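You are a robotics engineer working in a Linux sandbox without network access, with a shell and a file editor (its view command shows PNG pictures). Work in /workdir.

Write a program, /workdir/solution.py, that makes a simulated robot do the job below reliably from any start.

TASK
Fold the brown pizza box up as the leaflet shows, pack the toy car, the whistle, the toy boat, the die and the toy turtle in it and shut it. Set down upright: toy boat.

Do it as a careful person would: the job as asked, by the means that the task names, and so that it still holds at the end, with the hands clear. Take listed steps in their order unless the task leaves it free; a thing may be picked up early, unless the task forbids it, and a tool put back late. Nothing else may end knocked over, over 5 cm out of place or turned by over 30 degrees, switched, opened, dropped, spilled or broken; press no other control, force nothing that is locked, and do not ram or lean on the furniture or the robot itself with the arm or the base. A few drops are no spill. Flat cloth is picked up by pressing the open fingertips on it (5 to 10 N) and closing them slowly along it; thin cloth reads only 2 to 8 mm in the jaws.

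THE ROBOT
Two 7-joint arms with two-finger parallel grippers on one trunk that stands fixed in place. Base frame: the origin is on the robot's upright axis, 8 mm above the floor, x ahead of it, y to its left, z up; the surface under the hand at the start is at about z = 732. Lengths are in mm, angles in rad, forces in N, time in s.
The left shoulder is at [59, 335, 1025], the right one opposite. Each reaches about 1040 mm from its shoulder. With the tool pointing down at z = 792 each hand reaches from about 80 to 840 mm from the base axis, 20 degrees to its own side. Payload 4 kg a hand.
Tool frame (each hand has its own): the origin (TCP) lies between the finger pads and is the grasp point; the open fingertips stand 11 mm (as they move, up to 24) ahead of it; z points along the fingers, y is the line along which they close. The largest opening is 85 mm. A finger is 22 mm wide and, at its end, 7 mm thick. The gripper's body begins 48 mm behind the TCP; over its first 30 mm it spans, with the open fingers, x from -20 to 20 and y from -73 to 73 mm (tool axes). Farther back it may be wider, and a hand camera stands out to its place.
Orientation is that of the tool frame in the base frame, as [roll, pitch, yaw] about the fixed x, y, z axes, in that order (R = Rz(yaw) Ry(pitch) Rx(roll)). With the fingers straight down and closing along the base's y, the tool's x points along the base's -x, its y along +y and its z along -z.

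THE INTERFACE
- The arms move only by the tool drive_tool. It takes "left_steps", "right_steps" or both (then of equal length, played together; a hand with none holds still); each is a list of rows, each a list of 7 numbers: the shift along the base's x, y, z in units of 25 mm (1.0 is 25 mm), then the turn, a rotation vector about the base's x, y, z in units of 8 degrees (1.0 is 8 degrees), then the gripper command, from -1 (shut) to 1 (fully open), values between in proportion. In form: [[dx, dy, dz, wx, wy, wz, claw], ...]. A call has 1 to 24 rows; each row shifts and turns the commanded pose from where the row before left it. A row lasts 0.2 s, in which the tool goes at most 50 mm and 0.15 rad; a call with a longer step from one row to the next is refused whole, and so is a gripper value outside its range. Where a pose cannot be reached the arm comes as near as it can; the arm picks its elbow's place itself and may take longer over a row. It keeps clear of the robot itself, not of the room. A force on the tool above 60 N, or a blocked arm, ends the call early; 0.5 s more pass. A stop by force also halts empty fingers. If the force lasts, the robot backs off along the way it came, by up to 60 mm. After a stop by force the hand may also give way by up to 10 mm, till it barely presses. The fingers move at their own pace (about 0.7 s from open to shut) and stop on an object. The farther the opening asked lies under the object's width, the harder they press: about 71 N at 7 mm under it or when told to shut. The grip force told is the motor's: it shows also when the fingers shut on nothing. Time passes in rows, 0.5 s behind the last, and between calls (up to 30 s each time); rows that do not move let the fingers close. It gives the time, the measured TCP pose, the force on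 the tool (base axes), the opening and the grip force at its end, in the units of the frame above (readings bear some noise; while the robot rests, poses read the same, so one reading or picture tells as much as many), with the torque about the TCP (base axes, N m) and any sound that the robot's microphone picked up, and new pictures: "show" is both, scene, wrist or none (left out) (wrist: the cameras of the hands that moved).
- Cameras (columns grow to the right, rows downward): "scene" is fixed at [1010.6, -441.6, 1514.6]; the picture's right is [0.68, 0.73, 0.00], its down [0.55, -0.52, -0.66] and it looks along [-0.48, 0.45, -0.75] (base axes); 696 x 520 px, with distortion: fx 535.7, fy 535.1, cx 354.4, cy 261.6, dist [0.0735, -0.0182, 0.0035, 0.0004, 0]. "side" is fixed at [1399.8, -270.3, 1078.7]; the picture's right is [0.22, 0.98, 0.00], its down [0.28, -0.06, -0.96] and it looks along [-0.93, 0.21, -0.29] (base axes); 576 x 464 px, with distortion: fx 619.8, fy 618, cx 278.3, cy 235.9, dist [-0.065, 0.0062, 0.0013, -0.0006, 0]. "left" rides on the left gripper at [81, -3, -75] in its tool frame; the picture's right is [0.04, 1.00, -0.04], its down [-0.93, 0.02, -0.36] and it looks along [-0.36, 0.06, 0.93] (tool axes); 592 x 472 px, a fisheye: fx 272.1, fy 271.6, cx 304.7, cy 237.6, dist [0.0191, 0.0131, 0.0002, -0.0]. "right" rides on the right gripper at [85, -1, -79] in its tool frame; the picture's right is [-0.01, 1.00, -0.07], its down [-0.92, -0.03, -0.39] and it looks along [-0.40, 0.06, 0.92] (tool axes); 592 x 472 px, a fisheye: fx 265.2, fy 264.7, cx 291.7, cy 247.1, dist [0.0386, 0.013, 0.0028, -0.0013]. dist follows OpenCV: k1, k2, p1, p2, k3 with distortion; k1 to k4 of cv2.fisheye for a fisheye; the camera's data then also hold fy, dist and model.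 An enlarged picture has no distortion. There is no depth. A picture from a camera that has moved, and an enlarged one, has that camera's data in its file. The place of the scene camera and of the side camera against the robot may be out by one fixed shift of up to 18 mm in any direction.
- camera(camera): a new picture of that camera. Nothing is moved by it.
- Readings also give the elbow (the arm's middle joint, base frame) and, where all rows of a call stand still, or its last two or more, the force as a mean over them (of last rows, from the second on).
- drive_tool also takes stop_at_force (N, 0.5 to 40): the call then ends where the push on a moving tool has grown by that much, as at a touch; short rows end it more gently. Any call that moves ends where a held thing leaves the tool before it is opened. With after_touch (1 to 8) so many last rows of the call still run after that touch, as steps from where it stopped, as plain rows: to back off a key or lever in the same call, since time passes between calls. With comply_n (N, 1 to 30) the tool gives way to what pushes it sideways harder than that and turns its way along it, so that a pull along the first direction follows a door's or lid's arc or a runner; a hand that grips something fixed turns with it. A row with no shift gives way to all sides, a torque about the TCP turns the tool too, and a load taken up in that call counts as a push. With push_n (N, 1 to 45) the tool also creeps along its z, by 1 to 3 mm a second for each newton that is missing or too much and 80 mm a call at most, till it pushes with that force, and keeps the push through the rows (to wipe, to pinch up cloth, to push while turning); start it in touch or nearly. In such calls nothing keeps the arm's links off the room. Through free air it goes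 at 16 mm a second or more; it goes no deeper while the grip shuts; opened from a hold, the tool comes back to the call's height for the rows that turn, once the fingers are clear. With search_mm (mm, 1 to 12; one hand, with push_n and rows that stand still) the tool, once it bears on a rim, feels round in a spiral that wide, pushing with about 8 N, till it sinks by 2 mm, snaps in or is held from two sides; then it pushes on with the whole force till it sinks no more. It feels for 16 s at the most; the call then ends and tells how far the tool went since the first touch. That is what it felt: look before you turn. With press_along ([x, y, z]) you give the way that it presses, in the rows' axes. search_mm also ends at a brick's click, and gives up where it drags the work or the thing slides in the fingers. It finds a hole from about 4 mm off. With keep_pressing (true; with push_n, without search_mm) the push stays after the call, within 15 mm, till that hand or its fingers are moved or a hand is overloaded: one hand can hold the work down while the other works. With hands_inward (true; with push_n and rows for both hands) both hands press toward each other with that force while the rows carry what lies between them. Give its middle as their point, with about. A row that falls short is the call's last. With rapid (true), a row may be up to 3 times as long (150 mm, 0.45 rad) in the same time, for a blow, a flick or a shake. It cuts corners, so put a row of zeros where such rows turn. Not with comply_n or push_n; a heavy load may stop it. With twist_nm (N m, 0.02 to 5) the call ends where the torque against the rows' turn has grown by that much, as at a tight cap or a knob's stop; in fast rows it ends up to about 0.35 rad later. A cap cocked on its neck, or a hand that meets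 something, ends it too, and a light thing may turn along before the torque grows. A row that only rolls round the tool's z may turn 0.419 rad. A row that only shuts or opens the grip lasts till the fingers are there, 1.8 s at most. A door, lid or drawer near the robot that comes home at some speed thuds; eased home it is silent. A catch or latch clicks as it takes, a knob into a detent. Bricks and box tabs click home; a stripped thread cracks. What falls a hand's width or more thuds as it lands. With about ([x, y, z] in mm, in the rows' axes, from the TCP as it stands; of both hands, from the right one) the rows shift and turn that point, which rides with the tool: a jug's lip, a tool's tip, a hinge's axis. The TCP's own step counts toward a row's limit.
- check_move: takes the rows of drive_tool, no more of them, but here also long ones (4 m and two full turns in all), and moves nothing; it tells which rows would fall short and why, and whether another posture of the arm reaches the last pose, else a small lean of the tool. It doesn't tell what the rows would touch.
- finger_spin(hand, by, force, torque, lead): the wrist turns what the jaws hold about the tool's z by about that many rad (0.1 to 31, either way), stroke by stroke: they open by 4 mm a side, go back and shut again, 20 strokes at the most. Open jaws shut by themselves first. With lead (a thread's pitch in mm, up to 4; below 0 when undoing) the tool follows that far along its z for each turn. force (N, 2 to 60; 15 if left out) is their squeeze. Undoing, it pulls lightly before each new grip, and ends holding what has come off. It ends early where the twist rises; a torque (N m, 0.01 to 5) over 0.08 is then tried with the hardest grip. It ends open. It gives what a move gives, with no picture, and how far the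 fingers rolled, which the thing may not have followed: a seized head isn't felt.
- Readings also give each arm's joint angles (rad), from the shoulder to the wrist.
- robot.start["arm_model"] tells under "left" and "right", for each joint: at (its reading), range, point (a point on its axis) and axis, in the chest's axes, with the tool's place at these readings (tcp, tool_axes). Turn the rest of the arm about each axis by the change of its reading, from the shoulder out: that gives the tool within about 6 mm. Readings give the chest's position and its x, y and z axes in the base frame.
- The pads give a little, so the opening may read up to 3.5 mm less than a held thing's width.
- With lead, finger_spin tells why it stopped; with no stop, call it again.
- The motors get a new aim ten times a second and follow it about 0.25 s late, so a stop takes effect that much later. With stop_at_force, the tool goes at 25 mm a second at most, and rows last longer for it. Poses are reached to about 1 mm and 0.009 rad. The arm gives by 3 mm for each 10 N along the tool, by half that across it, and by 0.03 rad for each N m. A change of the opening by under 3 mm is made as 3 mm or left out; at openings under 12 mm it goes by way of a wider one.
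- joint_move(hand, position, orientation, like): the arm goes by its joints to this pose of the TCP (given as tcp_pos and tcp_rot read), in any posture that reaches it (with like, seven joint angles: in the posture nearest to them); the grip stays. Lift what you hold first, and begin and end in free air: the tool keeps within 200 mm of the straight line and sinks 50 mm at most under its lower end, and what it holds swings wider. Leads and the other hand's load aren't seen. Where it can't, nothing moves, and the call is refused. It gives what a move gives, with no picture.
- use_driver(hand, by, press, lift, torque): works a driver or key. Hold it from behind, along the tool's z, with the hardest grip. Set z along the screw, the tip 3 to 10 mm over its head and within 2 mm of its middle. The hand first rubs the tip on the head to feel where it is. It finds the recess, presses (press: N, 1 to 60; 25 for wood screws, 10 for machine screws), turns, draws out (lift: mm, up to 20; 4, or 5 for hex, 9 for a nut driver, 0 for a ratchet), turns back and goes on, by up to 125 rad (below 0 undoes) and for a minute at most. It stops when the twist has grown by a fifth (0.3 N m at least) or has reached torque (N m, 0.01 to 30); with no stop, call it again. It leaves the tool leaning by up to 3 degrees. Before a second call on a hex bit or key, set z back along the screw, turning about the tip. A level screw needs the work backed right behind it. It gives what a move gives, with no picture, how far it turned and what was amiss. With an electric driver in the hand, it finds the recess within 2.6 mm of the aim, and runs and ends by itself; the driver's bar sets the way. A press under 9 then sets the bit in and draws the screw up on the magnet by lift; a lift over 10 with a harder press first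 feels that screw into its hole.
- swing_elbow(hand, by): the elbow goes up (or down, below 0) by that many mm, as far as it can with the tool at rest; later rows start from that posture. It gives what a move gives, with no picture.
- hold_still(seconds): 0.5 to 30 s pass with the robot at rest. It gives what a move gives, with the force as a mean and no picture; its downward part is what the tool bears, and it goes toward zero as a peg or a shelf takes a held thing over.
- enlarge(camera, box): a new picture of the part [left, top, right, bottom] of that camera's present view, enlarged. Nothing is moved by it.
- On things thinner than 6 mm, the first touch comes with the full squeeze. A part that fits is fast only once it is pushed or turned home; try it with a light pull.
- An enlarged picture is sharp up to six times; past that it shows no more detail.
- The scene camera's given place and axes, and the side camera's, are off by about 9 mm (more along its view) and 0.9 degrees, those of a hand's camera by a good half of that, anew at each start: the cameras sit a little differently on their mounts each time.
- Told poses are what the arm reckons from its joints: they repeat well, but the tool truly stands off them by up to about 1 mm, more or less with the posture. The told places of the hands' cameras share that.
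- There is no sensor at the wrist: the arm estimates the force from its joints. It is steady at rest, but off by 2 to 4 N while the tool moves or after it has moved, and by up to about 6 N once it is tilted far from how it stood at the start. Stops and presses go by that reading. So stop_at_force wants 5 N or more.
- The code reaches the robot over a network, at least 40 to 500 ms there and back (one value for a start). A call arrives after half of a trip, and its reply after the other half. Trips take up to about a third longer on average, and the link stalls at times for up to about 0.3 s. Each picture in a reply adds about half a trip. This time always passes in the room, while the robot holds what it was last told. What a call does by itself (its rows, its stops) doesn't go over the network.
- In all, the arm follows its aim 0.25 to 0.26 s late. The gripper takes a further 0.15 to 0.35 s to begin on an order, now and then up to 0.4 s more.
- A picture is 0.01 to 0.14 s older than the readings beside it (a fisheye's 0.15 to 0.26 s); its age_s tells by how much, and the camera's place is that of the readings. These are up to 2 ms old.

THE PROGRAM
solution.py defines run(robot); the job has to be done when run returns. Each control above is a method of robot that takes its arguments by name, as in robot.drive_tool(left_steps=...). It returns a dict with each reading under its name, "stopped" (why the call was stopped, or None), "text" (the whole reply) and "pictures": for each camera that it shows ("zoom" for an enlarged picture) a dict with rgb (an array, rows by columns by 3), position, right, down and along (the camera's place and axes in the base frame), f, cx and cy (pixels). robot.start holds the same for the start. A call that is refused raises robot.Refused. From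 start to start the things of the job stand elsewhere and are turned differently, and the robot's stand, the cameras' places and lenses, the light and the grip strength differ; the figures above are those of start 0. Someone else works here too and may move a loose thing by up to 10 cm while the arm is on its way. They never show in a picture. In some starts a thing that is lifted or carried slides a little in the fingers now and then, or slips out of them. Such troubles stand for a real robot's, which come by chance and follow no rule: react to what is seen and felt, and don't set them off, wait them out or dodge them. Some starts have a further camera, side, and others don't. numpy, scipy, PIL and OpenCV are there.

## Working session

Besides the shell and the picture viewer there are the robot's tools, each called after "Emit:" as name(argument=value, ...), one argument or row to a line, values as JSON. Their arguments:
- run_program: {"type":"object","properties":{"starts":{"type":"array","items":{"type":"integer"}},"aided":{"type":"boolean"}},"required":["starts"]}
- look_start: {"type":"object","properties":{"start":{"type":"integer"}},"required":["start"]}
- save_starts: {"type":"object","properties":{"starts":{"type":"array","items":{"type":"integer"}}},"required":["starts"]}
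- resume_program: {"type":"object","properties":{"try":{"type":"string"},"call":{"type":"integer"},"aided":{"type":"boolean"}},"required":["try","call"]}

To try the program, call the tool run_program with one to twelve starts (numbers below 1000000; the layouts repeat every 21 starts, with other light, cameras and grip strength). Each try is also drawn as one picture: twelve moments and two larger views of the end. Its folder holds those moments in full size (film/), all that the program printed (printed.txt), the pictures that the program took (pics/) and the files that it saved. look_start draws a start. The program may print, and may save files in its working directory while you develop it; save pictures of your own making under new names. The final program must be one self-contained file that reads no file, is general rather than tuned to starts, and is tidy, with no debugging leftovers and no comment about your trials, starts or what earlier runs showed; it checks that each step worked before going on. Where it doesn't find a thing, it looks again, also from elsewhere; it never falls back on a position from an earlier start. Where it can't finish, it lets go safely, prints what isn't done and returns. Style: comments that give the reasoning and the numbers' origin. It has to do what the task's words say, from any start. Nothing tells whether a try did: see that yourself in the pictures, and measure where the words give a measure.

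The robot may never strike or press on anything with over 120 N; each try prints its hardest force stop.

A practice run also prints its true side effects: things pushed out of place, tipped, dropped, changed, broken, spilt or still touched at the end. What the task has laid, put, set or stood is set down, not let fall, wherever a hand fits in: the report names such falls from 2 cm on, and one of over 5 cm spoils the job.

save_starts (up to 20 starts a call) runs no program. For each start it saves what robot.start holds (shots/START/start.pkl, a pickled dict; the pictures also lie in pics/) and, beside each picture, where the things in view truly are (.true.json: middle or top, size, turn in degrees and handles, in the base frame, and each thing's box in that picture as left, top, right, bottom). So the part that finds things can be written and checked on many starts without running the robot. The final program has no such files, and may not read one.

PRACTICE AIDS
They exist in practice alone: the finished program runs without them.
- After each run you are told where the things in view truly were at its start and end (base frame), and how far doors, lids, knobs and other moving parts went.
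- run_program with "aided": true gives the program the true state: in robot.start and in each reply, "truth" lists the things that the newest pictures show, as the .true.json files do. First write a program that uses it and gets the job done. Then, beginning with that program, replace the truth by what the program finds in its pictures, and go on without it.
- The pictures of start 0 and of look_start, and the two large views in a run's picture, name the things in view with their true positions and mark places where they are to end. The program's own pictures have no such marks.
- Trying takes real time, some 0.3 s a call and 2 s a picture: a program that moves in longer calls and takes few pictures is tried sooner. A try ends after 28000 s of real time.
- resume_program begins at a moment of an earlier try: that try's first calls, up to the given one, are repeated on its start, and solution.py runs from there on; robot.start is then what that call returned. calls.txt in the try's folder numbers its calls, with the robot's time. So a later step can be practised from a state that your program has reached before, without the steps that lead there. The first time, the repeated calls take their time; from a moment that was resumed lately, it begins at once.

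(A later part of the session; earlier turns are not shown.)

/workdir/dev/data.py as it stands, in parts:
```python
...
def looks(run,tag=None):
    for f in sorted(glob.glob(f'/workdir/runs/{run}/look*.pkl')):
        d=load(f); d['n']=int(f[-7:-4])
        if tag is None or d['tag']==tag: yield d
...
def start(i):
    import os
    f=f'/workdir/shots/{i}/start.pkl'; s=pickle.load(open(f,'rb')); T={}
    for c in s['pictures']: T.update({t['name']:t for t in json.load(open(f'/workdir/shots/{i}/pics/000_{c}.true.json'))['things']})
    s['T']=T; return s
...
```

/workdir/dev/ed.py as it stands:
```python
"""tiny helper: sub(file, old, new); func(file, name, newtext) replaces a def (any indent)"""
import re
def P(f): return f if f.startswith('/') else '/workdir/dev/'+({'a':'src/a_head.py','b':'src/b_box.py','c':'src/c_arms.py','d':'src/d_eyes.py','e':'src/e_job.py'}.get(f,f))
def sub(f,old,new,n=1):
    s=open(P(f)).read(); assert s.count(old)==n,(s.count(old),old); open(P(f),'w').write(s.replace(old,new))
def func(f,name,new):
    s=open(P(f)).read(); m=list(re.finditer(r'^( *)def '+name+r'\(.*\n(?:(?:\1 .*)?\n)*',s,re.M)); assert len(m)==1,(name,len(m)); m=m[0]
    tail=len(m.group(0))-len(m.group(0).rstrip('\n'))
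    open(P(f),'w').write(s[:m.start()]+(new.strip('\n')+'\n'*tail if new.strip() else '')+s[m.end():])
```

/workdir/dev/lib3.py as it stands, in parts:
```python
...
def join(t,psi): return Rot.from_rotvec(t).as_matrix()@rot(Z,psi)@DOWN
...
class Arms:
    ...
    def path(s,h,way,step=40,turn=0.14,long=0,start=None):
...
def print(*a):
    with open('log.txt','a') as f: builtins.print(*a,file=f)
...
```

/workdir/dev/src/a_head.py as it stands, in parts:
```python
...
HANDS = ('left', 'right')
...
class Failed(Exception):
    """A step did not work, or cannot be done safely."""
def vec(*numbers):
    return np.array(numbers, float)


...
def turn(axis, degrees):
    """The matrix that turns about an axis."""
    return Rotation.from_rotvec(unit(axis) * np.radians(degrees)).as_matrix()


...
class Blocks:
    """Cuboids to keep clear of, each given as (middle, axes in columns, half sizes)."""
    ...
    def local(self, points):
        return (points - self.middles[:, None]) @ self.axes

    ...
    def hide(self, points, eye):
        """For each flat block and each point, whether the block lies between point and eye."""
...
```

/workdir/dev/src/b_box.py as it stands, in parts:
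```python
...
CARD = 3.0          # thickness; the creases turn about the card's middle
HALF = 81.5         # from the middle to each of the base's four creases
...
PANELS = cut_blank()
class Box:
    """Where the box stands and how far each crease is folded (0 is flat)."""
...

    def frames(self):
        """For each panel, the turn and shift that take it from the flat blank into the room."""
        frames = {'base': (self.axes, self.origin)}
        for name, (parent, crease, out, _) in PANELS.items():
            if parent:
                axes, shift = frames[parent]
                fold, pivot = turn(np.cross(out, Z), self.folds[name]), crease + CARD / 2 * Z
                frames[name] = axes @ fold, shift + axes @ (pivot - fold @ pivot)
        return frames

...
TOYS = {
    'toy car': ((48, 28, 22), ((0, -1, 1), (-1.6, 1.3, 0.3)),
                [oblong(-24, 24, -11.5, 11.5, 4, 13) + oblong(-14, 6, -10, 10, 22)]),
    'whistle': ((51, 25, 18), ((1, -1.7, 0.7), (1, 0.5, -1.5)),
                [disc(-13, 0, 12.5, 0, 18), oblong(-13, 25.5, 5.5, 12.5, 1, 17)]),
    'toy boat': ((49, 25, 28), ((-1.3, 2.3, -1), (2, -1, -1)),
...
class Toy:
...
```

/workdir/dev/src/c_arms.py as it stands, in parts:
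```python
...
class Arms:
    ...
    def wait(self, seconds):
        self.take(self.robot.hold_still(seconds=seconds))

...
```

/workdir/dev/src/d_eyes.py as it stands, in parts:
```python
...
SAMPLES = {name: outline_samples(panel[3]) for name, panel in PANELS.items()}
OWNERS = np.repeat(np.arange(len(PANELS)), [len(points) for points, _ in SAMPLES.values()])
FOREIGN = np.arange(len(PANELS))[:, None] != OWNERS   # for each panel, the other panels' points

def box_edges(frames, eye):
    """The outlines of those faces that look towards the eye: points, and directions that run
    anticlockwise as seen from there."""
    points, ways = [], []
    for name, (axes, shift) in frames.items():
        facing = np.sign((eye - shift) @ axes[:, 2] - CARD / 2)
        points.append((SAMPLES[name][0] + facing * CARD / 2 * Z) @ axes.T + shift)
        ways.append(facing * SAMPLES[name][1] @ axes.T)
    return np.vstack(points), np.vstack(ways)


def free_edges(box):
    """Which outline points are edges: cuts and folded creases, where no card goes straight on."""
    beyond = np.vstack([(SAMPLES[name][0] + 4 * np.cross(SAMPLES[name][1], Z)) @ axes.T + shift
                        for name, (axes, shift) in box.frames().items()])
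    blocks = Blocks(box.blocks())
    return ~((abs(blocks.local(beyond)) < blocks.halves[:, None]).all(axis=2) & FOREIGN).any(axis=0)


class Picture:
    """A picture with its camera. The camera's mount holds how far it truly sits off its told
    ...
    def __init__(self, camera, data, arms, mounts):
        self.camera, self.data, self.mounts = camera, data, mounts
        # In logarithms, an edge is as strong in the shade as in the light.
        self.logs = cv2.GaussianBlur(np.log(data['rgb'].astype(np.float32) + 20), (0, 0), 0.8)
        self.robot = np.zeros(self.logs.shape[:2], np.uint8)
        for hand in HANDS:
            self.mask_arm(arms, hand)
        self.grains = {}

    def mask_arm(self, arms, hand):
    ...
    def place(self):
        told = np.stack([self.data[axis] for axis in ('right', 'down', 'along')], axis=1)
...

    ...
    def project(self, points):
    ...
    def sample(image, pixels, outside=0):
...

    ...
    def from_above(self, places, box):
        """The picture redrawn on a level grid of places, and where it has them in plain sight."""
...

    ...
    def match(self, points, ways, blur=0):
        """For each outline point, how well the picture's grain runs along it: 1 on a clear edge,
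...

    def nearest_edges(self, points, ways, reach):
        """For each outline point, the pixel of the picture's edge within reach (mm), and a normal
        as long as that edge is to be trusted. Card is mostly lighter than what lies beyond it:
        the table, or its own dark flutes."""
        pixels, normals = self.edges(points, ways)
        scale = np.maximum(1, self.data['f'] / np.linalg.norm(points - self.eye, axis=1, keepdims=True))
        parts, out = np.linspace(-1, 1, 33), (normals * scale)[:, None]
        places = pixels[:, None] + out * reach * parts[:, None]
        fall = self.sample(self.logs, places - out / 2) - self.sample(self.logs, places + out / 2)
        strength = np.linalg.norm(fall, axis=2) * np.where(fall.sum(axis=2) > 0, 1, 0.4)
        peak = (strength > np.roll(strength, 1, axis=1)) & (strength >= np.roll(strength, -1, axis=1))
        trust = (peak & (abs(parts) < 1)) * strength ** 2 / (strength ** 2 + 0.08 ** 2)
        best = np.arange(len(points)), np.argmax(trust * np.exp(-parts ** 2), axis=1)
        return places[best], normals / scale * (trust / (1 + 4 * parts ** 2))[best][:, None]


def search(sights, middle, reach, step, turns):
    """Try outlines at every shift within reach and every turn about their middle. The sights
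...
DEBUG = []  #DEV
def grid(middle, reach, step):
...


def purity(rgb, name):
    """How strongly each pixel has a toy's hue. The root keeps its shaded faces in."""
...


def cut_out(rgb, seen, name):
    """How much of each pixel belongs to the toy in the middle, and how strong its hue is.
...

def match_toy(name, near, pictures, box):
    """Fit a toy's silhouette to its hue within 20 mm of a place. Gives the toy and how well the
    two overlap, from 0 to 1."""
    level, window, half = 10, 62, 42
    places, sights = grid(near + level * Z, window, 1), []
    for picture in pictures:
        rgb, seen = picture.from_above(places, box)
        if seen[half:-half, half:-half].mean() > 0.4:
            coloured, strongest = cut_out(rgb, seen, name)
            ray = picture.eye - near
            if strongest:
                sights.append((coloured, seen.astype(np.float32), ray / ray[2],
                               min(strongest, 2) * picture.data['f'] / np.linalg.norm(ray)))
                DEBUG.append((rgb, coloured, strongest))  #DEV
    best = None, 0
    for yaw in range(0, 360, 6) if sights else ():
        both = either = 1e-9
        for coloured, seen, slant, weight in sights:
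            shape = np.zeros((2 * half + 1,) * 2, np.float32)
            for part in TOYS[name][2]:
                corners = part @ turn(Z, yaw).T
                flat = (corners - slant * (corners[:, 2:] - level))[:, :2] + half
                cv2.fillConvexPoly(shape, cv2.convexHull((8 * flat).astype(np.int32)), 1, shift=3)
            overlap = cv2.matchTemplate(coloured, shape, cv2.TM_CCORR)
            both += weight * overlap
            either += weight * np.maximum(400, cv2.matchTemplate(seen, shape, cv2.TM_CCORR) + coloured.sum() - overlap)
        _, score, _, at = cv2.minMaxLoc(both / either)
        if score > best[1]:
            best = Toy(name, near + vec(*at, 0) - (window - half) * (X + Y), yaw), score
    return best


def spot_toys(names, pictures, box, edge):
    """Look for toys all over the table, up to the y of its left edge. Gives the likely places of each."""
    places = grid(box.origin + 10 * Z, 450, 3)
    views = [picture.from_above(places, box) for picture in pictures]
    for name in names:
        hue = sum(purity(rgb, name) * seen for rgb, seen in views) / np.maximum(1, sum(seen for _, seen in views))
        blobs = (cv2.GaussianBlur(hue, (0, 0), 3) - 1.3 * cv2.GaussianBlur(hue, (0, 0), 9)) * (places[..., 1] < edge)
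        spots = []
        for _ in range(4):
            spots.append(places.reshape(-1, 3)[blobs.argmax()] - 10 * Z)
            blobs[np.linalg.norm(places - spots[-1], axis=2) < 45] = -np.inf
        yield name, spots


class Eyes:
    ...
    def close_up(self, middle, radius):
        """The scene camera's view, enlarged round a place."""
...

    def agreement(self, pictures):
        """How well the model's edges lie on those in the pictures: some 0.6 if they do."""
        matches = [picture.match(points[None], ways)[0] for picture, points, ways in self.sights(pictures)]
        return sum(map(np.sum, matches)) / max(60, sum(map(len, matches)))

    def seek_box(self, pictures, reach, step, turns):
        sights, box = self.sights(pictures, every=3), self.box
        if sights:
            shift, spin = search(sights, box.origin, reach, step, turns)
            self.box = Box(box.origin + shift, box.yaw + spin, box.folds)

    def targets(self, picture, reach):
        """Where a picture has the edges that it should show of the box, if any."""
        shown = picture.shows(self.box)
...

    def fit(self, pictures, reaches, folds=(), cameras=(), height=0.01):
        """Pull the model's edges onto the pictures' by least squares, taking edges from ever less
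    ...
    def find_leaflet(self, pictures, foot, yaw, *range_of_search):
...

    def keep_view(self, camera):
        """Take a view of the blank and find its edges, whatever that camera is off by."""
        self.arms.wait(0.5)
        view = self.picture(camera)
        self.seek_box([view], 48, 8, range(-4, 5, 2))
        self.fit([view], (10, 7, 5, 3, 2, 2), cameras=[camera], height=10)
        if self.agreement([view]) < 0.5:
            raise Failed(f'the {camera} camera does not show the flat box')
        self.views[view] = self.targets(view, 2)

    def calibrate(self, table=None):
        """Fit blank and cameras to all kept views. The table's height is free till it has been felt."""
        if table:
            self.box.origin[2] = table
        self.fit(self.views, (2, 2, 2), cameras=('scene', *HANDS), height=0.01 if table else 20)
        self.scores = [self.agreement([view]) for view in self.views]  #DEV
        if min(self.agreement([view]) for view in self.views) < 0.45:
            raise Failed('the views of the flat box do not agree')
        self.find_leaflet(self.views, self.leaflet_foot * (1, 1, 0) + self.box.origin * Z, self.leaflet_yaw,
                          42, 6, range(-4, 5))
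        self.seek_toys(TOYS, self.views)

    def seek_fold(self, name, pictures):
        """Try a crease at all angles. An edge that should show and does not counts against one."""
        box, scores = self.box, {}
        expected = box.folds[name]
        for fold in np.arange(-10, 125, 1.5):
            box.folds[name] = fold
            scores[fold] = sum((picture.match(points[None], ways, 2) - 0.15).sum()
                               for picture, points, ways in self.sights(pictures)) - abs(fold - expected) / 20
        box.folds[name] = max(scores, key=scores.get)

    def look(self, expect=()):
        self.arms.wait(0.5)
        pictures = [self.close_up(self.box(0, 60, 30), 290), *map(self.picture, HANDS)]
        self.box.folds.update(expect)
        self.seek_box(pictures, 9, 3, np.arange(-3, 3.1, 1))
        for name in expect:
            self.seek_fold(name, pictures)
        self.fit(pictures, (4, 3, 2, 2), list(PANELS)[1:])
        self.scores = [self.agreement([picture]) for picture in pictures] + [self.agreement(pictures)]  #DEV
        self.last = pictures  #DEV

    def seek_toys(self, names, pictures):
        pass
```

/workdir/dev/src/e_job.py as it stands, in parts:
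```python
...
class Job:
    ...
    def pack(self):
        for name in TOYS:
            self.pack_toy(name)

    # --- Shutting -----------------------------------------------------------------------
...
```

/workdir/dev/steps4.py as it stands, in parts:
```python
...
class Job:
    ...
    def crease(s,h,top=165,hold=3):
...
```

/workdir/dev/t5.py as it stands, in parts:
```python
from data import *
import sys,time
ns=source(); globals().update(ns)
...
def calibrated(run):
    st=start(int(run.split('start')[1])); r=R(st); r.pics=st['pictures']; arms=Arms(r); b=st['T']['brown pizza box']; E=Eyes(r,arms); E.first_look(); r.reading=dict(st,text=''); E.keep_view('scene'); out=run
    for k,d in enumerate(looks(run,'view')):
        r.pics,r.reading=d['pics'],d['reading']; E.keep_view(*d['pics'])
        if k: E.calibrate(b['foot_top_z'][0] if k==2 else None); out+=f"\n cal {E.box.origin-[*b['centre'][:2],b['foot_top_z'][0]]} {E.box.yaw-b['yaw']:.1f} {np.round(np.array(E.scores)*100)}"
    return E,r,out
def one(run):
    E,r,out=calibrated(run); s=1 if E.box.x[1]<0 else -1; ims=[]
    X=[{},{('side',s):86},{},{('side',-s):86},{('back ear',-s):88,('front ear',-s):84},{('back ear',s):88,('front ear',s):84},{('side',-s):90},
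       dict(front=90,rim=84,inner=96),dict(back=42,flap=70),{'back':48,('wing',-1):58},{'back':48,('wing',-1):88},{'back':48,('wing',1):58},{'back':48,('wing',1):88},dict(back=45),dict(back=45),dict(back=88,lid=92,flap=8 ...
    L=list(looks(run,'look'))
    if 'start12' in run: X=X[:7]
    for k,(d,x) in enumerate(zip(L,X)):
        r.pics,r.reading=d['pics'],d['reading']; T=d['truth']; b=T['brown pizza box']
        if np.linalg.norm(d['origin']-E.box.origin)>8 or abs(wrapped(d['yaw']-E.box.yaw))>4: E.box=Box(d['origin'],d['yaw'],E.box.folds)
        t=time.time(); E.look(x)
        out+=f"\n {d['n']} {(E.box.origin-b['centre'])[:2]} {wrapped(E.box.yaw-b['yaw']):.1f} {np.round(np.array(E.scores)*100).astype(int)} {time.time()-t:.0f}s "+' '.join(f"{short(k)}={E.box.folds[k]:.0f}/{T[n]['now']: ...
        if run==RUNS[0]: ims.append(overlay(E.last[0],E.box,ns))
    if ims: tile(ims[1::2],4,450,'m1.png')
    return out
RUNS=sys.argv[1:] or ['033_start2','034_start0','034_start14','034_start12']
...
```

View /workdir/v/m1.png

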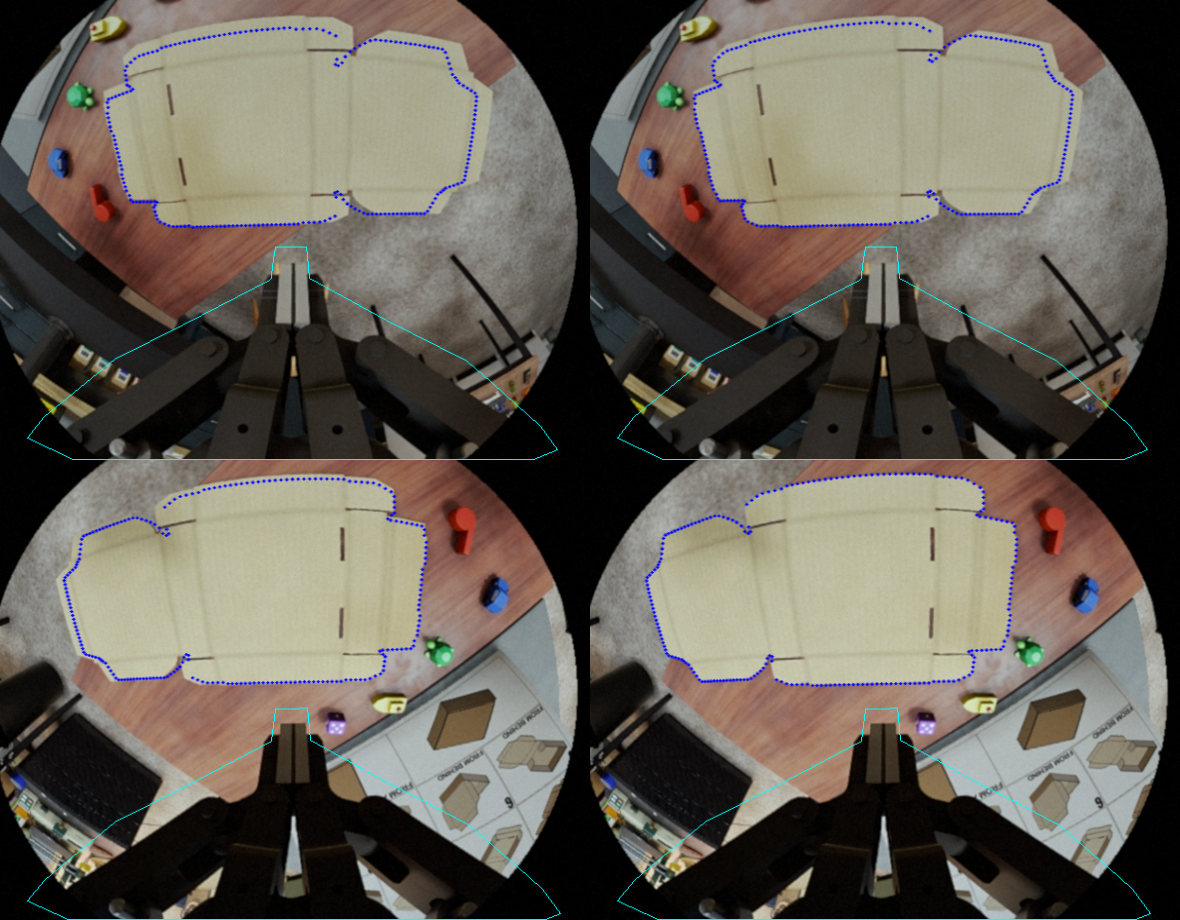

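```bash
cd /workdir/dev && cat > /tmp/e1.py <<'EOF'
import sys; sys.path.insert(0,'/workdir/dev')
from ed import *
func('d','shows','''
    def faces(self, box):
        """Which of the box's outline points are edges that no card hides."""
        points, _ = box_edges(box.frames(), self.eye)
        return free_edges(box) & ~(Blocks(box.blocks()).hide(points, self.eye) & FOREIGN).any(axis=0)

    def shows(self, box):
        """Which of those are in the picture, and not behind the robot."""
        pixels = self.project(box_edges(box.frames(), self.eye)[0])
        return self.faces(box) & (self.sample(self.robot, pixels[None], outside=1)[0] == 0)
''')
sub('d','''    def nearest_edges(''','''    def fluted(self, points, ways):
        """For each outline point, how plainly the dark dashes of a cut edge's flutes pass by it."""
        if self.dark is None:
            scale = self.data['f'] / np.linalg.norm(points.mean(axis=0) - self.eye)
            patch = cv2.getStructuringElement(cv2.MORPH_ELLIPSE, (2 * int(1 + 2.5 * scale) + 1,) * 2)
            dips = cv2.morphologyEx(self.logs.mean(axis=2), cv2.MORPH_BLACKHAT, patch)
            self.dark = cv2.GaussianBlur(dips ** 2 / (dips ** 2 + 0.2 ** 2), (0, 0), 0.8 * scale)
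        along = np.linspace(-4, 4, 7)[:, None, None]
        return np.ptp(self.sample(self.dark, self.project(points + along * ways)), axis=0)

    def nearest_edges(''')
sub('d',"        self.grains = {}\n","        self.grains, self.dark = {}, None\n")
func('d','box_edges','''
def box_edges(frames, eye=None):
    """The outlines of those faces that look towards the eye: points, and directions that run
    anticlockwise as seen from there. With no eye, the outlines in the card's middle."""
    points, ways = [], []
    for name, (axes, shift) in frames.items():
        facing = 0 if eye is None else np.sign((eye - shift) @ axes[:, 2] - CARD / 2)
        points.append((SAMPLES[name][0] + facing * CARD / 2 * Z) @ axes.T + shift)
        ways.append((facing or 1) * SAMPLES[name][1] @ axes.T)
    return np.vstack(points), np.vstack(ways)


def box_normals(frames):
    return np.array([axes[:, 2] for axes, _ in frames.values()])[OWNERS]
''')
func('d','free_edges','''
def free_edges(box):
    """Which outline points are edges: cuts and folded creases, where no card goes straight on."""
    frames, blocks = box.frames(), Blocks(box.blocks())
    points, ways = box_edges(frames)
    beyond = blocks.local(points + 4 * np.cross(ways, box_normals(frames)))
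    return ~((abs(beyond) < blocks.halves[:, None]).all(axis=2) & FOREIGN).any(axis=0)
''')
func('d','sights','')
func('d','agreement','''
    def agreement(self, pictures):
        """How well the model's edges lie on those in the pictures: 0.5 to 0.9 if they do."""
        matches = []
        for picture in pictures:
            points, ways = box_edges(self.box.frames(), picture.eye)
            matches.extend(picture.match(points[None], ways)[0, picture.shows(self.box)])
        return sum(matches) / max(60, len(matches))
''')
func('d','seek_box','''
    def seek_box(self, pictures, reach, step, turns):
        box = self.box
        sights = [(picture, *(part[picture.faces(box)][::3] for part in box_edges(box.frames(), picture.eye)))
                  for picture in pictures]
        shift, spin = search(sights, box.origin, reach, step, turns)
        self.box = Box(box.origin + shift, box.yaw + spin, box.folds)
''')
func('d','first_look','''
    def find_blank(self, picture, guesses, *range_of_search):
        """Seek the flat blank round each guess, and say whether the best fit is a good one."""
        found = {}
        for self.box in guesses:
            self.seek_box([picture], *range_of_search)
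            self.fit([picture], (16, 11, 7, 5, 3), height=10)
            found[self.agreement([picture])] = self.box
        self.box = found[max(found)]
        self.fit([picture], (4, 3, 2), cameras=[picture.camera], height=10)
        return self.agreement([picture]) > 0.55

    def first_look(self):
        """Find the flat blank anywhere in front of the robot, and the leaflet to the left of it."""
        pictures = {camera: self.picture(camera) for camera in self.mounts}
        self.whole_scene, self.views = pictures['scene'], {}
        guesses = [Box(vec(560, -80, 735), yaw) for yaw in range(0, 360, 45)]
        if not any(self.find_blank(pictures[camera], guesses, 264, 12, np.arange(0, 45, 3.75))
                   for camera in ('scene', *HANDS)):
            self.box = None
            raise Failed('the flat box is not to be seen')
        self.find_leaflet(pictures.values(), self.box.origin + 240 * Y, 0, 192, 16, range(-24, 25, 3))
''')
func('d','keep_view','''
    def keep_view(self, camera):
        """Take a view of the blank and find its edges, whatever that camera is off by."""
        self.arms.wait(0.5)
        view = self.picture(camera)
        guesses = [Box(self.box.origin + z * Z, self.box.yaw) for z in range(-30, 31, 15)]
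        if not self.find_blank(view, guesses, 48, 8, range(-4, 5, 2)):
            raise Failed(f'the {camera} camera does not show the flat box')
        self.views[view] = self.targets(view, 2)
''')
func('d','seek_fold','''
    def measure_fold(self, name, pictures):
        """Try a crease at all angles, and take the one that puts the edges beyond it on those in
        the pictures. A cut edge that faces a camera is best known by its flutes. A panel seen
        edge-on counts for little, as it falls in line with its own crease."""
        box, scores, beyond = self.box, {}, {name}
        expected, (_, crease, out, _) = box.folds[name], PANELS[name]
        for panel, (parent, *_) in PANELS.items():
            if parent in beyond:
                beyond.add(panel)
        moving = np.concatenate([((points - crease) @ out > 8) & (panel in beyond)
                                 for panel, (points, _) in SAMPLES.items()])
        for box.folds[name] in range(-12, 121, 2):
            frames = box.frames()
            (middles, ways), normals = box_edges(frames), box_normals(frames)
            score = -abs(box.folds[name] - expected) / 15
            for picture in pictures:
                rays = (picture.eye - middles) / np.linalg.norm(picture.eye - middles, axis=1, keepdims=True)
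                edges = picture.match(box_edges(frames, picture.eye)[0][None], ways, 2)[0]
                edges *= np.minimum(1, 4 * abs((rays * normals).sum(axis=1)))
                flutes = picture.fluted(middles, ways) * ((rays * np.cross(ways, normals)).sum(axis=1) > 0.1)
                score += (edges + 4 * flutes - 0.1)[moving & picture.shows(box)].sum()
            scores[score] = box.folds[name]
        box.folds[name] = scores[max(scores)]
''')
func('d','look','''
    def look(self, expect=()):
        """Find the box again, and measure the creases of which new angles are expected. If it is
        not where it was left, it is sought as far round as someone may have moved it."""
        pictures, was, found = self.pictures(self.box(0, 60, 30), 290), self.box, {}
        raised = ['back'] * bool(was.folds['back'] or 'back' in expect)
        for moved in (False, True):
            self.box = Box(was.origin, was.yaw, was.folds | dict(expect))
            if moved:
                self.seek_box(pictures, 120, 8, range(-36, 37, 3))
            for name in raised:
                self.measure_fold(name, pictures)
            self.seek_box(pictures, 9, 3, range(-3, 4))
            self.fit(pictures, (4, 3, 2, 2), raised)
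            found[self.agreement(pictures)] = self.box
            if max(found) > 0.52:
                break
        self.scores = list(found)  #DEV
        self.last = pictures  #DEV
        if max(found) < 0.35:
            self.box = was
            raise Failed('the box is not to be seen')
        self.box = found[max(found)]
        for name in expect:
            if name not in raised:
                self.measure_fold(name, pictures)
''')
sub('d','''    def agreement(''','''    def pictures(self, middle, radius):
        """A close-up of a place, and what the hands see. The pause is for the cameras' lag."""
        self.arms.wait(0.5)
        return [self.close_up(middle, radius), *map(self.picture, HANDS)]

    def agreement(''')
sub('t5.py',"dict(front=90,rim=84,inner=96),dict(back=42,flap=70),{'back':48,('wing',-1):58},{'back':48,('wing',-1):88},{'back':48,('wing',1):58},{'back':48,('wing',1):88},dict(back=45),dict(back=45),dict(back=88,lid=92,flap=86)]",
 "dict(front=90),dict(back=42,flap=70),{('wing',1):58},{('wing',1):88},{('wing',-1):58},{('wing',-1):88},{},{},dict(back=88,lid=92)]")
sub('t5.py',"        t=time.time(); E.look(x)","""        if 'front' in x: E.box.folds.update({'rim':84,'inner':96}|{(n,s):90 for n in ('side','front ear') for s in (1,-1)})
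        if 'lid' in x: E.box.folds['flap']=86
        if os.environ.get('J'): rs=np.random.RandomState(k); E.box=Box(E.box.origin+turn(Z,rs.choice([E.box.yaw,E.box.yaw+90,rs.rand()*360]))[:,0]*rs.uniform(-100,100),E.box.yaw+rs.choice([0,0,20]),E.box.folds)
        t=time.time()
        try: E.look(x)
        except Failed as e: out+=str(e)""")
sub('t5.py',"import sys,time","import sys,time,os")
EOF
python3 /tmp/e1.py; export OMP_NUM_THREADS=1; time python3 t5.py; J=1 python3 t5.py | cut -c1-40 | paste - - - -
```

```text
033_start2
 cal [ 0.6 -0.2 -6.1] -0.1 [87. 78. 78.]
 cal [ 0.6 -0.3 -0. ] -0.2 [86. 78. 78. 75.]
 27 [ 0.4 -0.5] -0.1 [88] 0s 
 39 [ 1.  -0.7] -0.0 [70] 1s s-=84/86 fe-=0/-11 be-=0/-11
 51 [-0.1  0.4] -0.3 [79] 0s fe-=0/-11 be-=0/-11
 65 [ 0.1 -0.4] -0.0 [61] 1s s+=84/84 fe+=0/-5 be+=0/-5 fe-=0/-11 be-=0/-11
 83 [0.1 0.1] 0.1 [58] 2s s+=84/79 fe+=84/81 be+=86 fe-=0/-11 be-=0/-11
 103 [0.4 0.2] 0.2 [68] 2s s+=84/79 fe-=84/82 be-=90/89
 114 [1.1 0.2] -0.1 [65] 1s s+=90/90
 136 [ 0.7 -0.8] -0.8 [58] 1s fr=92/89
 158 [0.4 0.4] 0.1 [52] 2s ba=36 fl=62/67
 171 [0.4 0.3] 0.6 [53] 2s fl=62/67 w+=56/58
 181 [0.4 0.3] 0.4 [55] 2s fl=62/67 w+=86/87
 201 [ 0.8 -1.4] -0.3 [51] 5s fl=62/67 w-=58/58
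 211 [ 0.5 -1.1] -0.4 [51] 5s in=96/100 fl=62/67 w-=92/92
 217 [ 1.1 -0.8] -0.3 [54] 1s fl=62/67
 300 [ 1.4 -0.7] -0.3 [55] 1s in=96/100
 326 [-0.7 -1.8] -0.3 [66] 2s ba=87/87 li=92/94
034_start0
 cal [-0.5  0.6  0.3] 359.4 [91. 90. 89.]
 cal [-0.5  0.6  0. ] 359.4 [91. 90. 89. 86.]
 25 [-0.1  0.4] -0.5 [83] 0s 
 37 [-0.5 -0.3] 0.3 [68] 1s s+=84/86 fe+=0/-10 be+=0/-10
 49 [-1.3  0.2] 0.1 [77] 0s fe+=0/-10 be+=0/-10
 61 [-1.3  1.1] 0.1 [62] 1s fe+=0/-10 be+=0/-9 s-=84/83
 79 [-0.4  0.3] -0.6 [57] 2s fe+=0/-10 be+=0/-9 s-=84/79 fe-=82/82 be-=86
 99 [-1.   0.3] 0.3 [63] 2s fe+=82/83 be+=90/90 s-=84/79
 109 [-0.9  0.9] -0.4 [65] 1s s-=92/90
 131 [-0.3  0.4] -0.3 [57] 1s fr=92/89
 152 [ 1.1 -0.1] -0.1 [55] 2s ba=38 fl=66/70
 165 [ 0.9 -0.4] -0.2 [56] 2s fl=66/70 w+=58/58
 175 [0.7 2.4] 0.6 [47] 5s fl=66/70 w+=92/94
 196 [ 1.  -0.8] -0.3 [51] 5s fl=66/70 w-=56/58
 206 [ 0.9 -0.2] -0.3 [51] 5s fl=66/70 w-=88/91
 212 [1.1 0.5] -0.3 [52] 4s fl=66/70
 297 [0.7 1.1] -0.3 [54] 1s 
 323 [-0.4  1.1] -0.4 [67] 2s ba=88/87 li=90/94
034_start14
 cal [-0.2  0.2  9.1] 360.2 [88. 84. 77.]
 cal [-0.2  0.1  0. ] 360.3 [88. 85. 77. 85.]
 25 [-0.8  0.2] 0.3 [80] 0s 
 37 [-1.6 -0.8] 1.0 [71] 1s s+=84/83
 56 [ 0.6 -0.4] 0.2 [74] 0s 
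 68 [ 0.1 -0.2] 0.1 [66] 1s s-=84/84
 86 [-0.9 -0.1] 0.2 [62] 2s s-=84/78 fe-=88/85 be-=86
 106 [-1.4 -0.1] 0.1 [63] 2s fe+=82/83 be+=88/89 s-=84/78 be-=86/90
 116 [-0.9 -0.4] 0.7 [66] 1s s-=88/90 be-=86/90
 138 [-0.4 -1.4] 0.5 [60] 1s fr=94/89 be-=86/90
 160 [0.7 1. ] 0.2 [55] 2s fr=94/90 ba=35 fl=66/70
 173 [1.9 0.8] -0.5 [40 43] 5s fr=94/90 w+=58/59
 183 [1.4 3.1] 0.3 [46] 5s fr=94/90 w+=100/97
 204 [1.8 0.3] 0.5 [48] 5s fr=94/90 w-=56/57
 214 [ 1.4 -2. ] -0.6 [45] 5s fr=94/90 w-=88/84
 220 [ 3.4 -1.8] 0.6 [57] 1s fr=94/89
 301 [ 2.9 -1.9] 0.6 [55] 1s fr=94/90 in=96/100
 325 [ 0.9 -2.1] 0.9 [70] 2s ba=89/87 li=90/94
034_start12
 cal [-0.8  0.6 -1.7] 0.4 [82. 73. 75.]
 cal [-0.8  0.5 -0. ] 0.2 [82. 73. 75. 78.]
 29 [-0.5  0.4] 0.2 [76] 0s 
 41 [-0.2  1.2] 0.3 [61] 1s s-=84/85 fe-=0/-9 be-=0/-9
 60 [0.2 0.9] 0.1 [65] 0s fe-=0/-9 be-=0/-9
 72 [-0.3  1.2] 0.5 [51] 2s s+=86/86 fe+=0/-9 be+=0/-9 fe-=0/-9 be-=0/-9
 90 [-0.3  1.3] 0.6 [50] 3s s+=86/79 fe+=90/85 be+=84 fe-=0/-9 be-=0/-9
 110 [-0.7  1.3] 0.7 [63] 2s s+=86/79 fe+=90/85 be+=84/91 fe-=86/84 be-=88/89
 121 [-1.   1.4] 0.6 [58] 1s s+=94/90 fe+=90/85 be+=84/91
033_start2	 cal [ 0.6 -0.2 -6.1] -0.1 [87. 78. 78.]	 cal [ 0.6 -0.3 -0. ] -0.2 [86. 78. 78. 	 27 [ 0.4 -0.6] -0.0 [16 87] 1s 
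 39 [ 1.  -0.7] -0.1 [10 70] 2s s-=84/86	 51 [-0.2  0.6] -0.2 [ 9 79] 1s fe-=0/-1	 65 [-0.   0.1] 0.1 [24 60] 2s s+=84/84 	 83 [ 0.2 -0.1] 0.1 [19 58] 3s s+=84/79 
 103 [0.5 0.4] 0.2 [18 68] 3s s+=84/79 f	 114 [ 1. -0.] 0.0 [ 6 65] 2s s+=90/90	 136 [ 1.1 -0.5] -0.7 [25 56] 2s fr=92/8	 158 [0.8 0.4] 0.6 [ 6 47] 4s ba=39 fl=6
 171 [0.7 0.3] 0.4 [54] 2s fl=60/67 w+=5	 181 [ 0.6 -0.2] 0.3 [54] 2s fl=60/67 w+	 201 [ 1.  -1.1] -0.4 [18 52] 5s fl=60/6	 211 [ 0.7 -2.1] -0.9 [ 3 51] 5s in=96/1
 217 [ 1.9 -0.6] -0.2 [ 7 54] 4s fl=60/6	 300 [ 0.5 -0.7] -0.2 [22 56] 4s in=96/1	 326 [-1.1 -1.5] -0.1 [32 65] 4s ba=88/8	034_start0
 cal [-0.5  0.6  0.3] 359.4 [91. 90. 89.	 cal [-0.5  0.6  0. ] 359.4 [91. 90. 89.	 25 [ 0.1 -0.2] -0.4 [28 83] 1s 	 37 [-0.4 -0.3] 0.3 [10 68] 2s s+=84/86 
 49 [-1.3  0.2] 0.1 [ 9 77] 1s fe+=0/-10	 61 [-1.4  1.2] 0.1 [30 62] 2s fe+=0/-10	 79 [-0.5  0.1] -0.6 [20 57] 3s fe+=0/-1	 99 [-0.8  0.9] 0.2 [18 62] 3s fe+=82/83
 109 [-0.9  0.4] -0.2 [ 6 63] 2s s-=90/9	 131 [ 0.5 -0.9] -0.0 [19 58] 2s fr=92/8	 152 [ 1.5 -0.1] 0.7 [ 4 48] 4s ba=42 fl	 165 [ 1.  -0.4] -0.3 [53] 2s fl=60/70 w
 175 [1.  1.6] -0.0 [48] 4s fl=60/70 w+=	 196 [ 1.3 -0.8] -0.8 [25 45] 5s fl=60/7	 206 [ 0.9 -0.1] -0.9 [ 4 46] 5s fl=60/7	 212 [-0.4 -0.6] 0.4 [ 7 47] 4s fl=60/70
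 297 [1.3 1.2] 0.3 [25 50] 4s 	 323 [1.8 0.9] -0.7 [27 65] 4s ba=87/87 	034_start14	 cal [-0.2  0.2  9.1] 360.2 [88. 84. 77.
 cal [-0.2  0.1  0. ] 360.3 [88. 85. 77.	 25 [-0.8  0.2] 0.3 [23 80] 1s 	 37 [-1.6 -0.8] 1.0 [ 7 71] 2s s+=84/83	 56 [-0.1 -0.2] 0.2 [ 9 75] 1s 
 68 [ 0.  -0.4] 0.2 [31 66] 2s s-=84/84	 86 [-0.6  0.6] 0.0 [21 61] 3s s-=84/78 	 106 [-1.6 -0.4] 0.2 [20 63] 3s fe+=82/8	 116 [-0.8 -0.5] 0.8 [ 7 66] 2s s-=88/90
 138 [ 0.4 -1. ] 0.4 [25 67] 2s fr=94/89	 160 [1.1 0.8] 0.7 [ 8 48] 4s fr=94/90 b	 173 [3.6 0.4] -0.1 [40] 4s fr=94/90 fl=	 183 [0.4 2.4] -0.0 [43] 4s fr=94/90 fl=
 204 [ 1.3 -1.1] 0.1 [20 44] 4s fr=94/90	 214 [ 0.6 -2.6] -0.9 [ 2 45] 5s fr=94/9	 220 [ 2.5 -1.7] 0.8 [ 6 56] 4s fr=94/89	 301 [ 2.2 -1.8] 0.7 [22 52] 3s fr=94/90
 325 [ 3.6 -2.6] 0.8 [43 63] 4s ba=87/87	034_start12	 cal [-0.8  0.6 -1.7] 0.4 [82. 73. 75.]	 cal [-0.8  0.5 -0. ] 0.2 [82. 73. 75. 7
 29 [-0.5  0.3] 0.2 [20 76] 1s 	 41 [-0.5  1.5] 0.3 [ 8 62] 2s s-=84/85 	 60 [0.2 1. ] 0.1 [11 66] 1s fe-=0/-9 be	 72 [-0.1  0.8] 0.4 [22 52] 2s s+=86/86 
 90 [-0.8  2. ] 0.7 [17 49] 3s s+=86/79 	 110 [-0.6  1.1] 0.7 [17 63] 3s s+=86/79	 121 [-1.   1.5] 0.7 [ 4 59] 2s s+=94/90	
real	1m17.119s
user	2m10.756s
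sys	0m0.799s
```

```bash
cd /workdir/dev && cat > /tmp/e1.py <<'EOF'
import sys; sys.path.insert(0,'/workdir/dev')
from ed import *
func('d','match_toy','''
def match_toy(name, near, pictures, box):
    """Fit a toy's silhouette to its hue within 20 mm of a place. Gives how well the two overlap,
    from 0 to 1 and less for a faint hue, and the toy."""
    level, window, half = 10, 62, 42
    near = box.floor_under(near)
    places, sights, faint = grid(near + level * Z, window, 1), [], 0
    for picture in pictures:
        rgb, seen = picture.from_above(places, box)
        if seen[half:-half, half:-half].mean() > 0.4:
            coloured, strongest = cut_out(rgb, seen, name)
            ray, faint = picture.eye - near, min(1, max(faint, strongest / 2.5))
            if strongest:
                sights.append((coloured, seen.astype(np.float32), ray / ray[2],
                               min(strongest, 2) * picture.data['f'] * ray[2] / (ray @ ray)))
                DEBUG.append((rgb, coloured, strongest))  #DEV
    best = 0, None
    for yaw in range(0, 360, 4) if sights else ():
        both = either = 1e-9
        for coloured, seen, slant, weight in sights:
            shape = np.zeros((2 * half + 1,) * 2, np.float32)
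            for part in TOYS[name][2]:
                corners = part @ turn(Z, yaw).T
                flat = (corners - slant * (corners[:, 2:] - level))[:, :2] + half
                cv2.fillConvexPoly(shape, cv2.convexHull((8 * flat).astype(np.int32)), 1, shift=3)
            overlap, area = (cv2.matchTemplate(image, shape, cv2.TM_CCORR) for image in (coloured, seen))
            both += weight * overlap
            either += weight * np.maximum(400, area + coloured.sum() - overlap)
        _, score, _, at = cv2.minMaxLoc(faint * both / either)
        if score > best[0]:
            best = score, Toy(name, near + vec(*at, 0) - (window - half) * (X + Y), yaw)
    return best
''')
func('d','spot_toys','''
def likely_spots(name, places, allowed, pictures, box):
    """The four allowed places, on a grid of 3 mm, with most of a toy's hue in a patch of its size."""
    views = [picture.from_above(places + 10 * Z, box) for picture in pictures]
    hue = sum(purity(rgb, name) * seen for rgb, seen in views) / np.maximum(1, sum(seen for _, seen in views))
    blobs = (cv2.GaussianBlur(hue, (0, 0), 3) - 1.3 * cv2.GaussianBlur(hue, (0, 0), 9)) * allowed
    for _ in range(4):
        spot = places.reshape(-1, 3)[blobs.argmax()]
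        blobs[np.linalg.norm(places - spot, axis=2) < 30] = -np.inf
        yield spot
''')
func('d','seek_toys','''
    def seek_toy(self, name, pictures):
        """Look for a toy where it was, then as far round as someone may have moved it; or all over
        the table, which ends at the leaflet, if it has no place yet. Says whether it is seen."""
        was = self.toys.get(name)
        score, toy = match_toy(name, was.foot, pictures, self.box) if was else (0, None)
        if score < 0.7 or np.linalg.norm(toy.foot - was.foot) > 12:
            places = grid(was.foot, 150, 3) if was else grid(self.box.origin, 450, 3)
            spots = likely_spots(name, places, places[..., 1] < self.leaflet_foot[1] + 60, pictures, self.box)
            score, toy = max([(score, toy)] + [match_toy(name, spot, pictures, self.box) for spot in spots],
                             key=lambda match: match[0])
        self.scores = score  #DEV
        if score > 0.5:
            self.toys[name] = toy
        return score > 0.5

    def find_toys(self, names):
        """Look for these toys, and give the names of those that are not seen."""
        feet = [self.toys[name].foot for name in names if name in self.toys] or [self.box.origin]
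        radius = np.linalg.norm(np.ptp(feet, axis=0)) / 2 + (170 if set(names) <= set(self.toys) else 600)
        pictures = self.pictures((np.min(feet, axis=0) + np.max(feet, axis=0)) / 2, radius)
        return [name for name in names if not self.seek_toy(name, pictures)]
''')
sub('d',"        self.seek_toys(TOYS, self.views)\n","        for name in TOYS:\n            self.seek_toy(name, self.views)\n")
sub('b','''    def frames(self):''','''    def over_base(self, point):
        return abs(self.local(point)[:2]).max() < HALF

    def floor_under(self, point):
        return vec(*point[:2], self.origin[2] + CARD * self.over_base(point))

    def frames(self):''')
EOF
python3 /tmp/e1.py; cat > t6.py <<'EOF'
from t5 import *
def err(E,n,T):
    t=E.toys[n]; m=90 if n=='die' else 180
    return f"{n[-4:]} {(t.foot-T[n]['centre'])[:2]} {(t.yaw-T[n]['yaw']+m/2)%m-m/2:.0f}"
def two(run):
    E,r,out=calibrated(run); T=r.start['T']; out=run+' '+' | '.join(err(E,n,T) for n in TOYS if n in T); ims=[]
    for k,d in enumerate(list(looks(run,'toys'))[1:]):
        E.arms.reading=d['reading']; T=d['truth']; E.box=Box(d['origin'],d['yaw'],d['folds']); (c,p),=d['pics'].items(); P=Picture(c,p,E.arms,E.mounts); n=list(TOYS)[k//2]
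        out+=f"\n {d['n']} {c[0]}"
        for n in [n]+[m for m in list(TOYS)[:k//2] if k%2 and m in T]:
            E.toys[n].foot=vec(*T[n]['centre'])+(4,-3,0); DEBUG.clear(); t=time.time(); ok=E.seek_toy(n,[P]); out+=f" | {err(E,n,T) if ok else n[-4:]+' NONE'} s{E.scores:.2f}"
            if DEBUG and E.scores<0.76: ims.append(np.hstack([DEBUG[0][0],np.dstack([DEBUG[0][1]*255]*3).astype(np.uint8)]))
    return out,ims
from multiprocessing import Pool
I=[]
with Pool(2) as p:
    for t,ims in p.imap(two,RUNS): print(t); I+=ims
I=I[:30]; I+=[I[0]*0]*(-len(I)%5); cv2.imwrite('../v/m1.png',np.vstack([np.hstack(I[i:i+5]) for i in range(0,len(I),5)])[:,:,::-1])
EOF
export OMP_NUM_THREADS=1; time python3 t6.py
```

```text
033_start2  car [1.6 2.8] 1 | stle [-1.4  0.8] 0 | boat [ 1.6 -1.2] -1 | die [-0.4  0.8] -6 | rtle [1.6 0.8] 2
 222 r |  car [-1.  1.] 1 s0.84
 232 r |  car [1. 1.] 4 s0.81
 236 r | stle [0. 0.] 0 s0.85
 246 r | stle [0. 1.] 1 s0.87 |  car [-3.  1.] 4 s0.82
 251 l | boat [-2. -1.] -5 s0.86
 261 l | boat [-3.  0.] -1 s0.82 |  car [1. 3.] -4 s0.74 | stle [0. 1.] 1 s0.88
 266 r | die [0. 1.] 10 s0.85
 277 r | die [-1.  1.] 6 s0.84 |  car [ 0. 11.] -48 s0.66 | stle [1. 0.] 1 s0.82 | boat [-2. -1.] -1 s0.84
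 282 l | rtle [1. 1.] -2 s0.89
 292 l | rtle [-1.  1.] 0 s0.90 |  car [ 3. -8.] 72 s0.85 | stle [-1.  2.] 1 s0.89 | boat [-4.  0.] -1 s0.81 | die NONE s0.15
034_start0  car [1.5 1.6] -1 | stle [-0.5  0.6] -1 | boat [-1.5 -3.4] 5 | die [2.5 2.6] -18 | rtle [ 0.5 -0.4] 3
 217 r |  car [-1.  0.] -1 s0.86
 227 r |  car [-2.  0.] 0 s0.83
 231 r | stle [0. 1.] -1 s0.90
 241 r | stle [-3.  1.] -3 s0.77 |  car [-1.  0.] -4 s0.85
 245 r | boat [2. 1.] 1 s0.93
 256 r | boat [-1. -1.] -1 s0.90 |  car NONE s0.00 | stle [0. 1.] 1 s0.82
 262 r | die [7. 6.] -44 s0.81
 272 r | die NONE s0.48 |  car [ 0. -2.] -20 s0.78 | stle [-1. -1.] 1 s0.79 | boat [-1. -3.] 3 s0.78
 278 r | rtle [-1.  0.] 3 s0.81
 288 r | rtle [0. 0.] -1 s0.79 |  car [1. 1.] 12 s0.83 | stle [2. 0.] 5 s0.79 | boat [1. 0.] -1 s0.87 | die [3. 1.] 0 s0.83
034_start14  car [-0.2 -0.8] -8 | stle [-2.2 -1.8] 5 | boat [-2.2 -1.8] -1 | die [-1.2  1.2] -1 | rtle [-2.2  0.2] -1
 224 r |  car [2. 0.] 0 s0.85
 234 r |  car [-2. -1.] -4 s0.81
 238 r | stle [-3. -3.] 5 s0.79
 248 r | stle [-3.  2.] -6 s0.70 |  car [ 1. -1.] -4 s0.83
 253 l | boat [ 1. -2.] -1 s0.94
 263 l | boat [-2.  0.] -1 s0.90 |  car [-1.  2.] 0 s0.76 | stle [-4.  2.] 2 s0.82
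 267 l | die [ 2. -2.] 3 s0.90
 277 l | die [ 0. -3.] 0 s0.92 |  car [-1. -3.] 0 s0.81 | stle [-2. -2.] -2 s0.78 | boat [-1. -1.] -1 s0.87
 282 r | rtle [0. 1.] -1 s0.90
 292 r | rtle [0. 1.] 0 s0.91 |  car [0. 2.] 16 s0.75 | stle [ 0. -3.] 6 s0.65 | boat [0. 1.] -1 s0.93 | die [2. 2.] 2 s0.76
034_start12  car [-1.8 -1.4] 0 | stle [-2.8  2.6] -1 | boat [-1.8 -0.4] -3 | die [-1.8  2.6] -1 | rtle [-2.8 -1.4] 1
real	0m38.101s
user	1m7.710s
sys	0m1.010s
```

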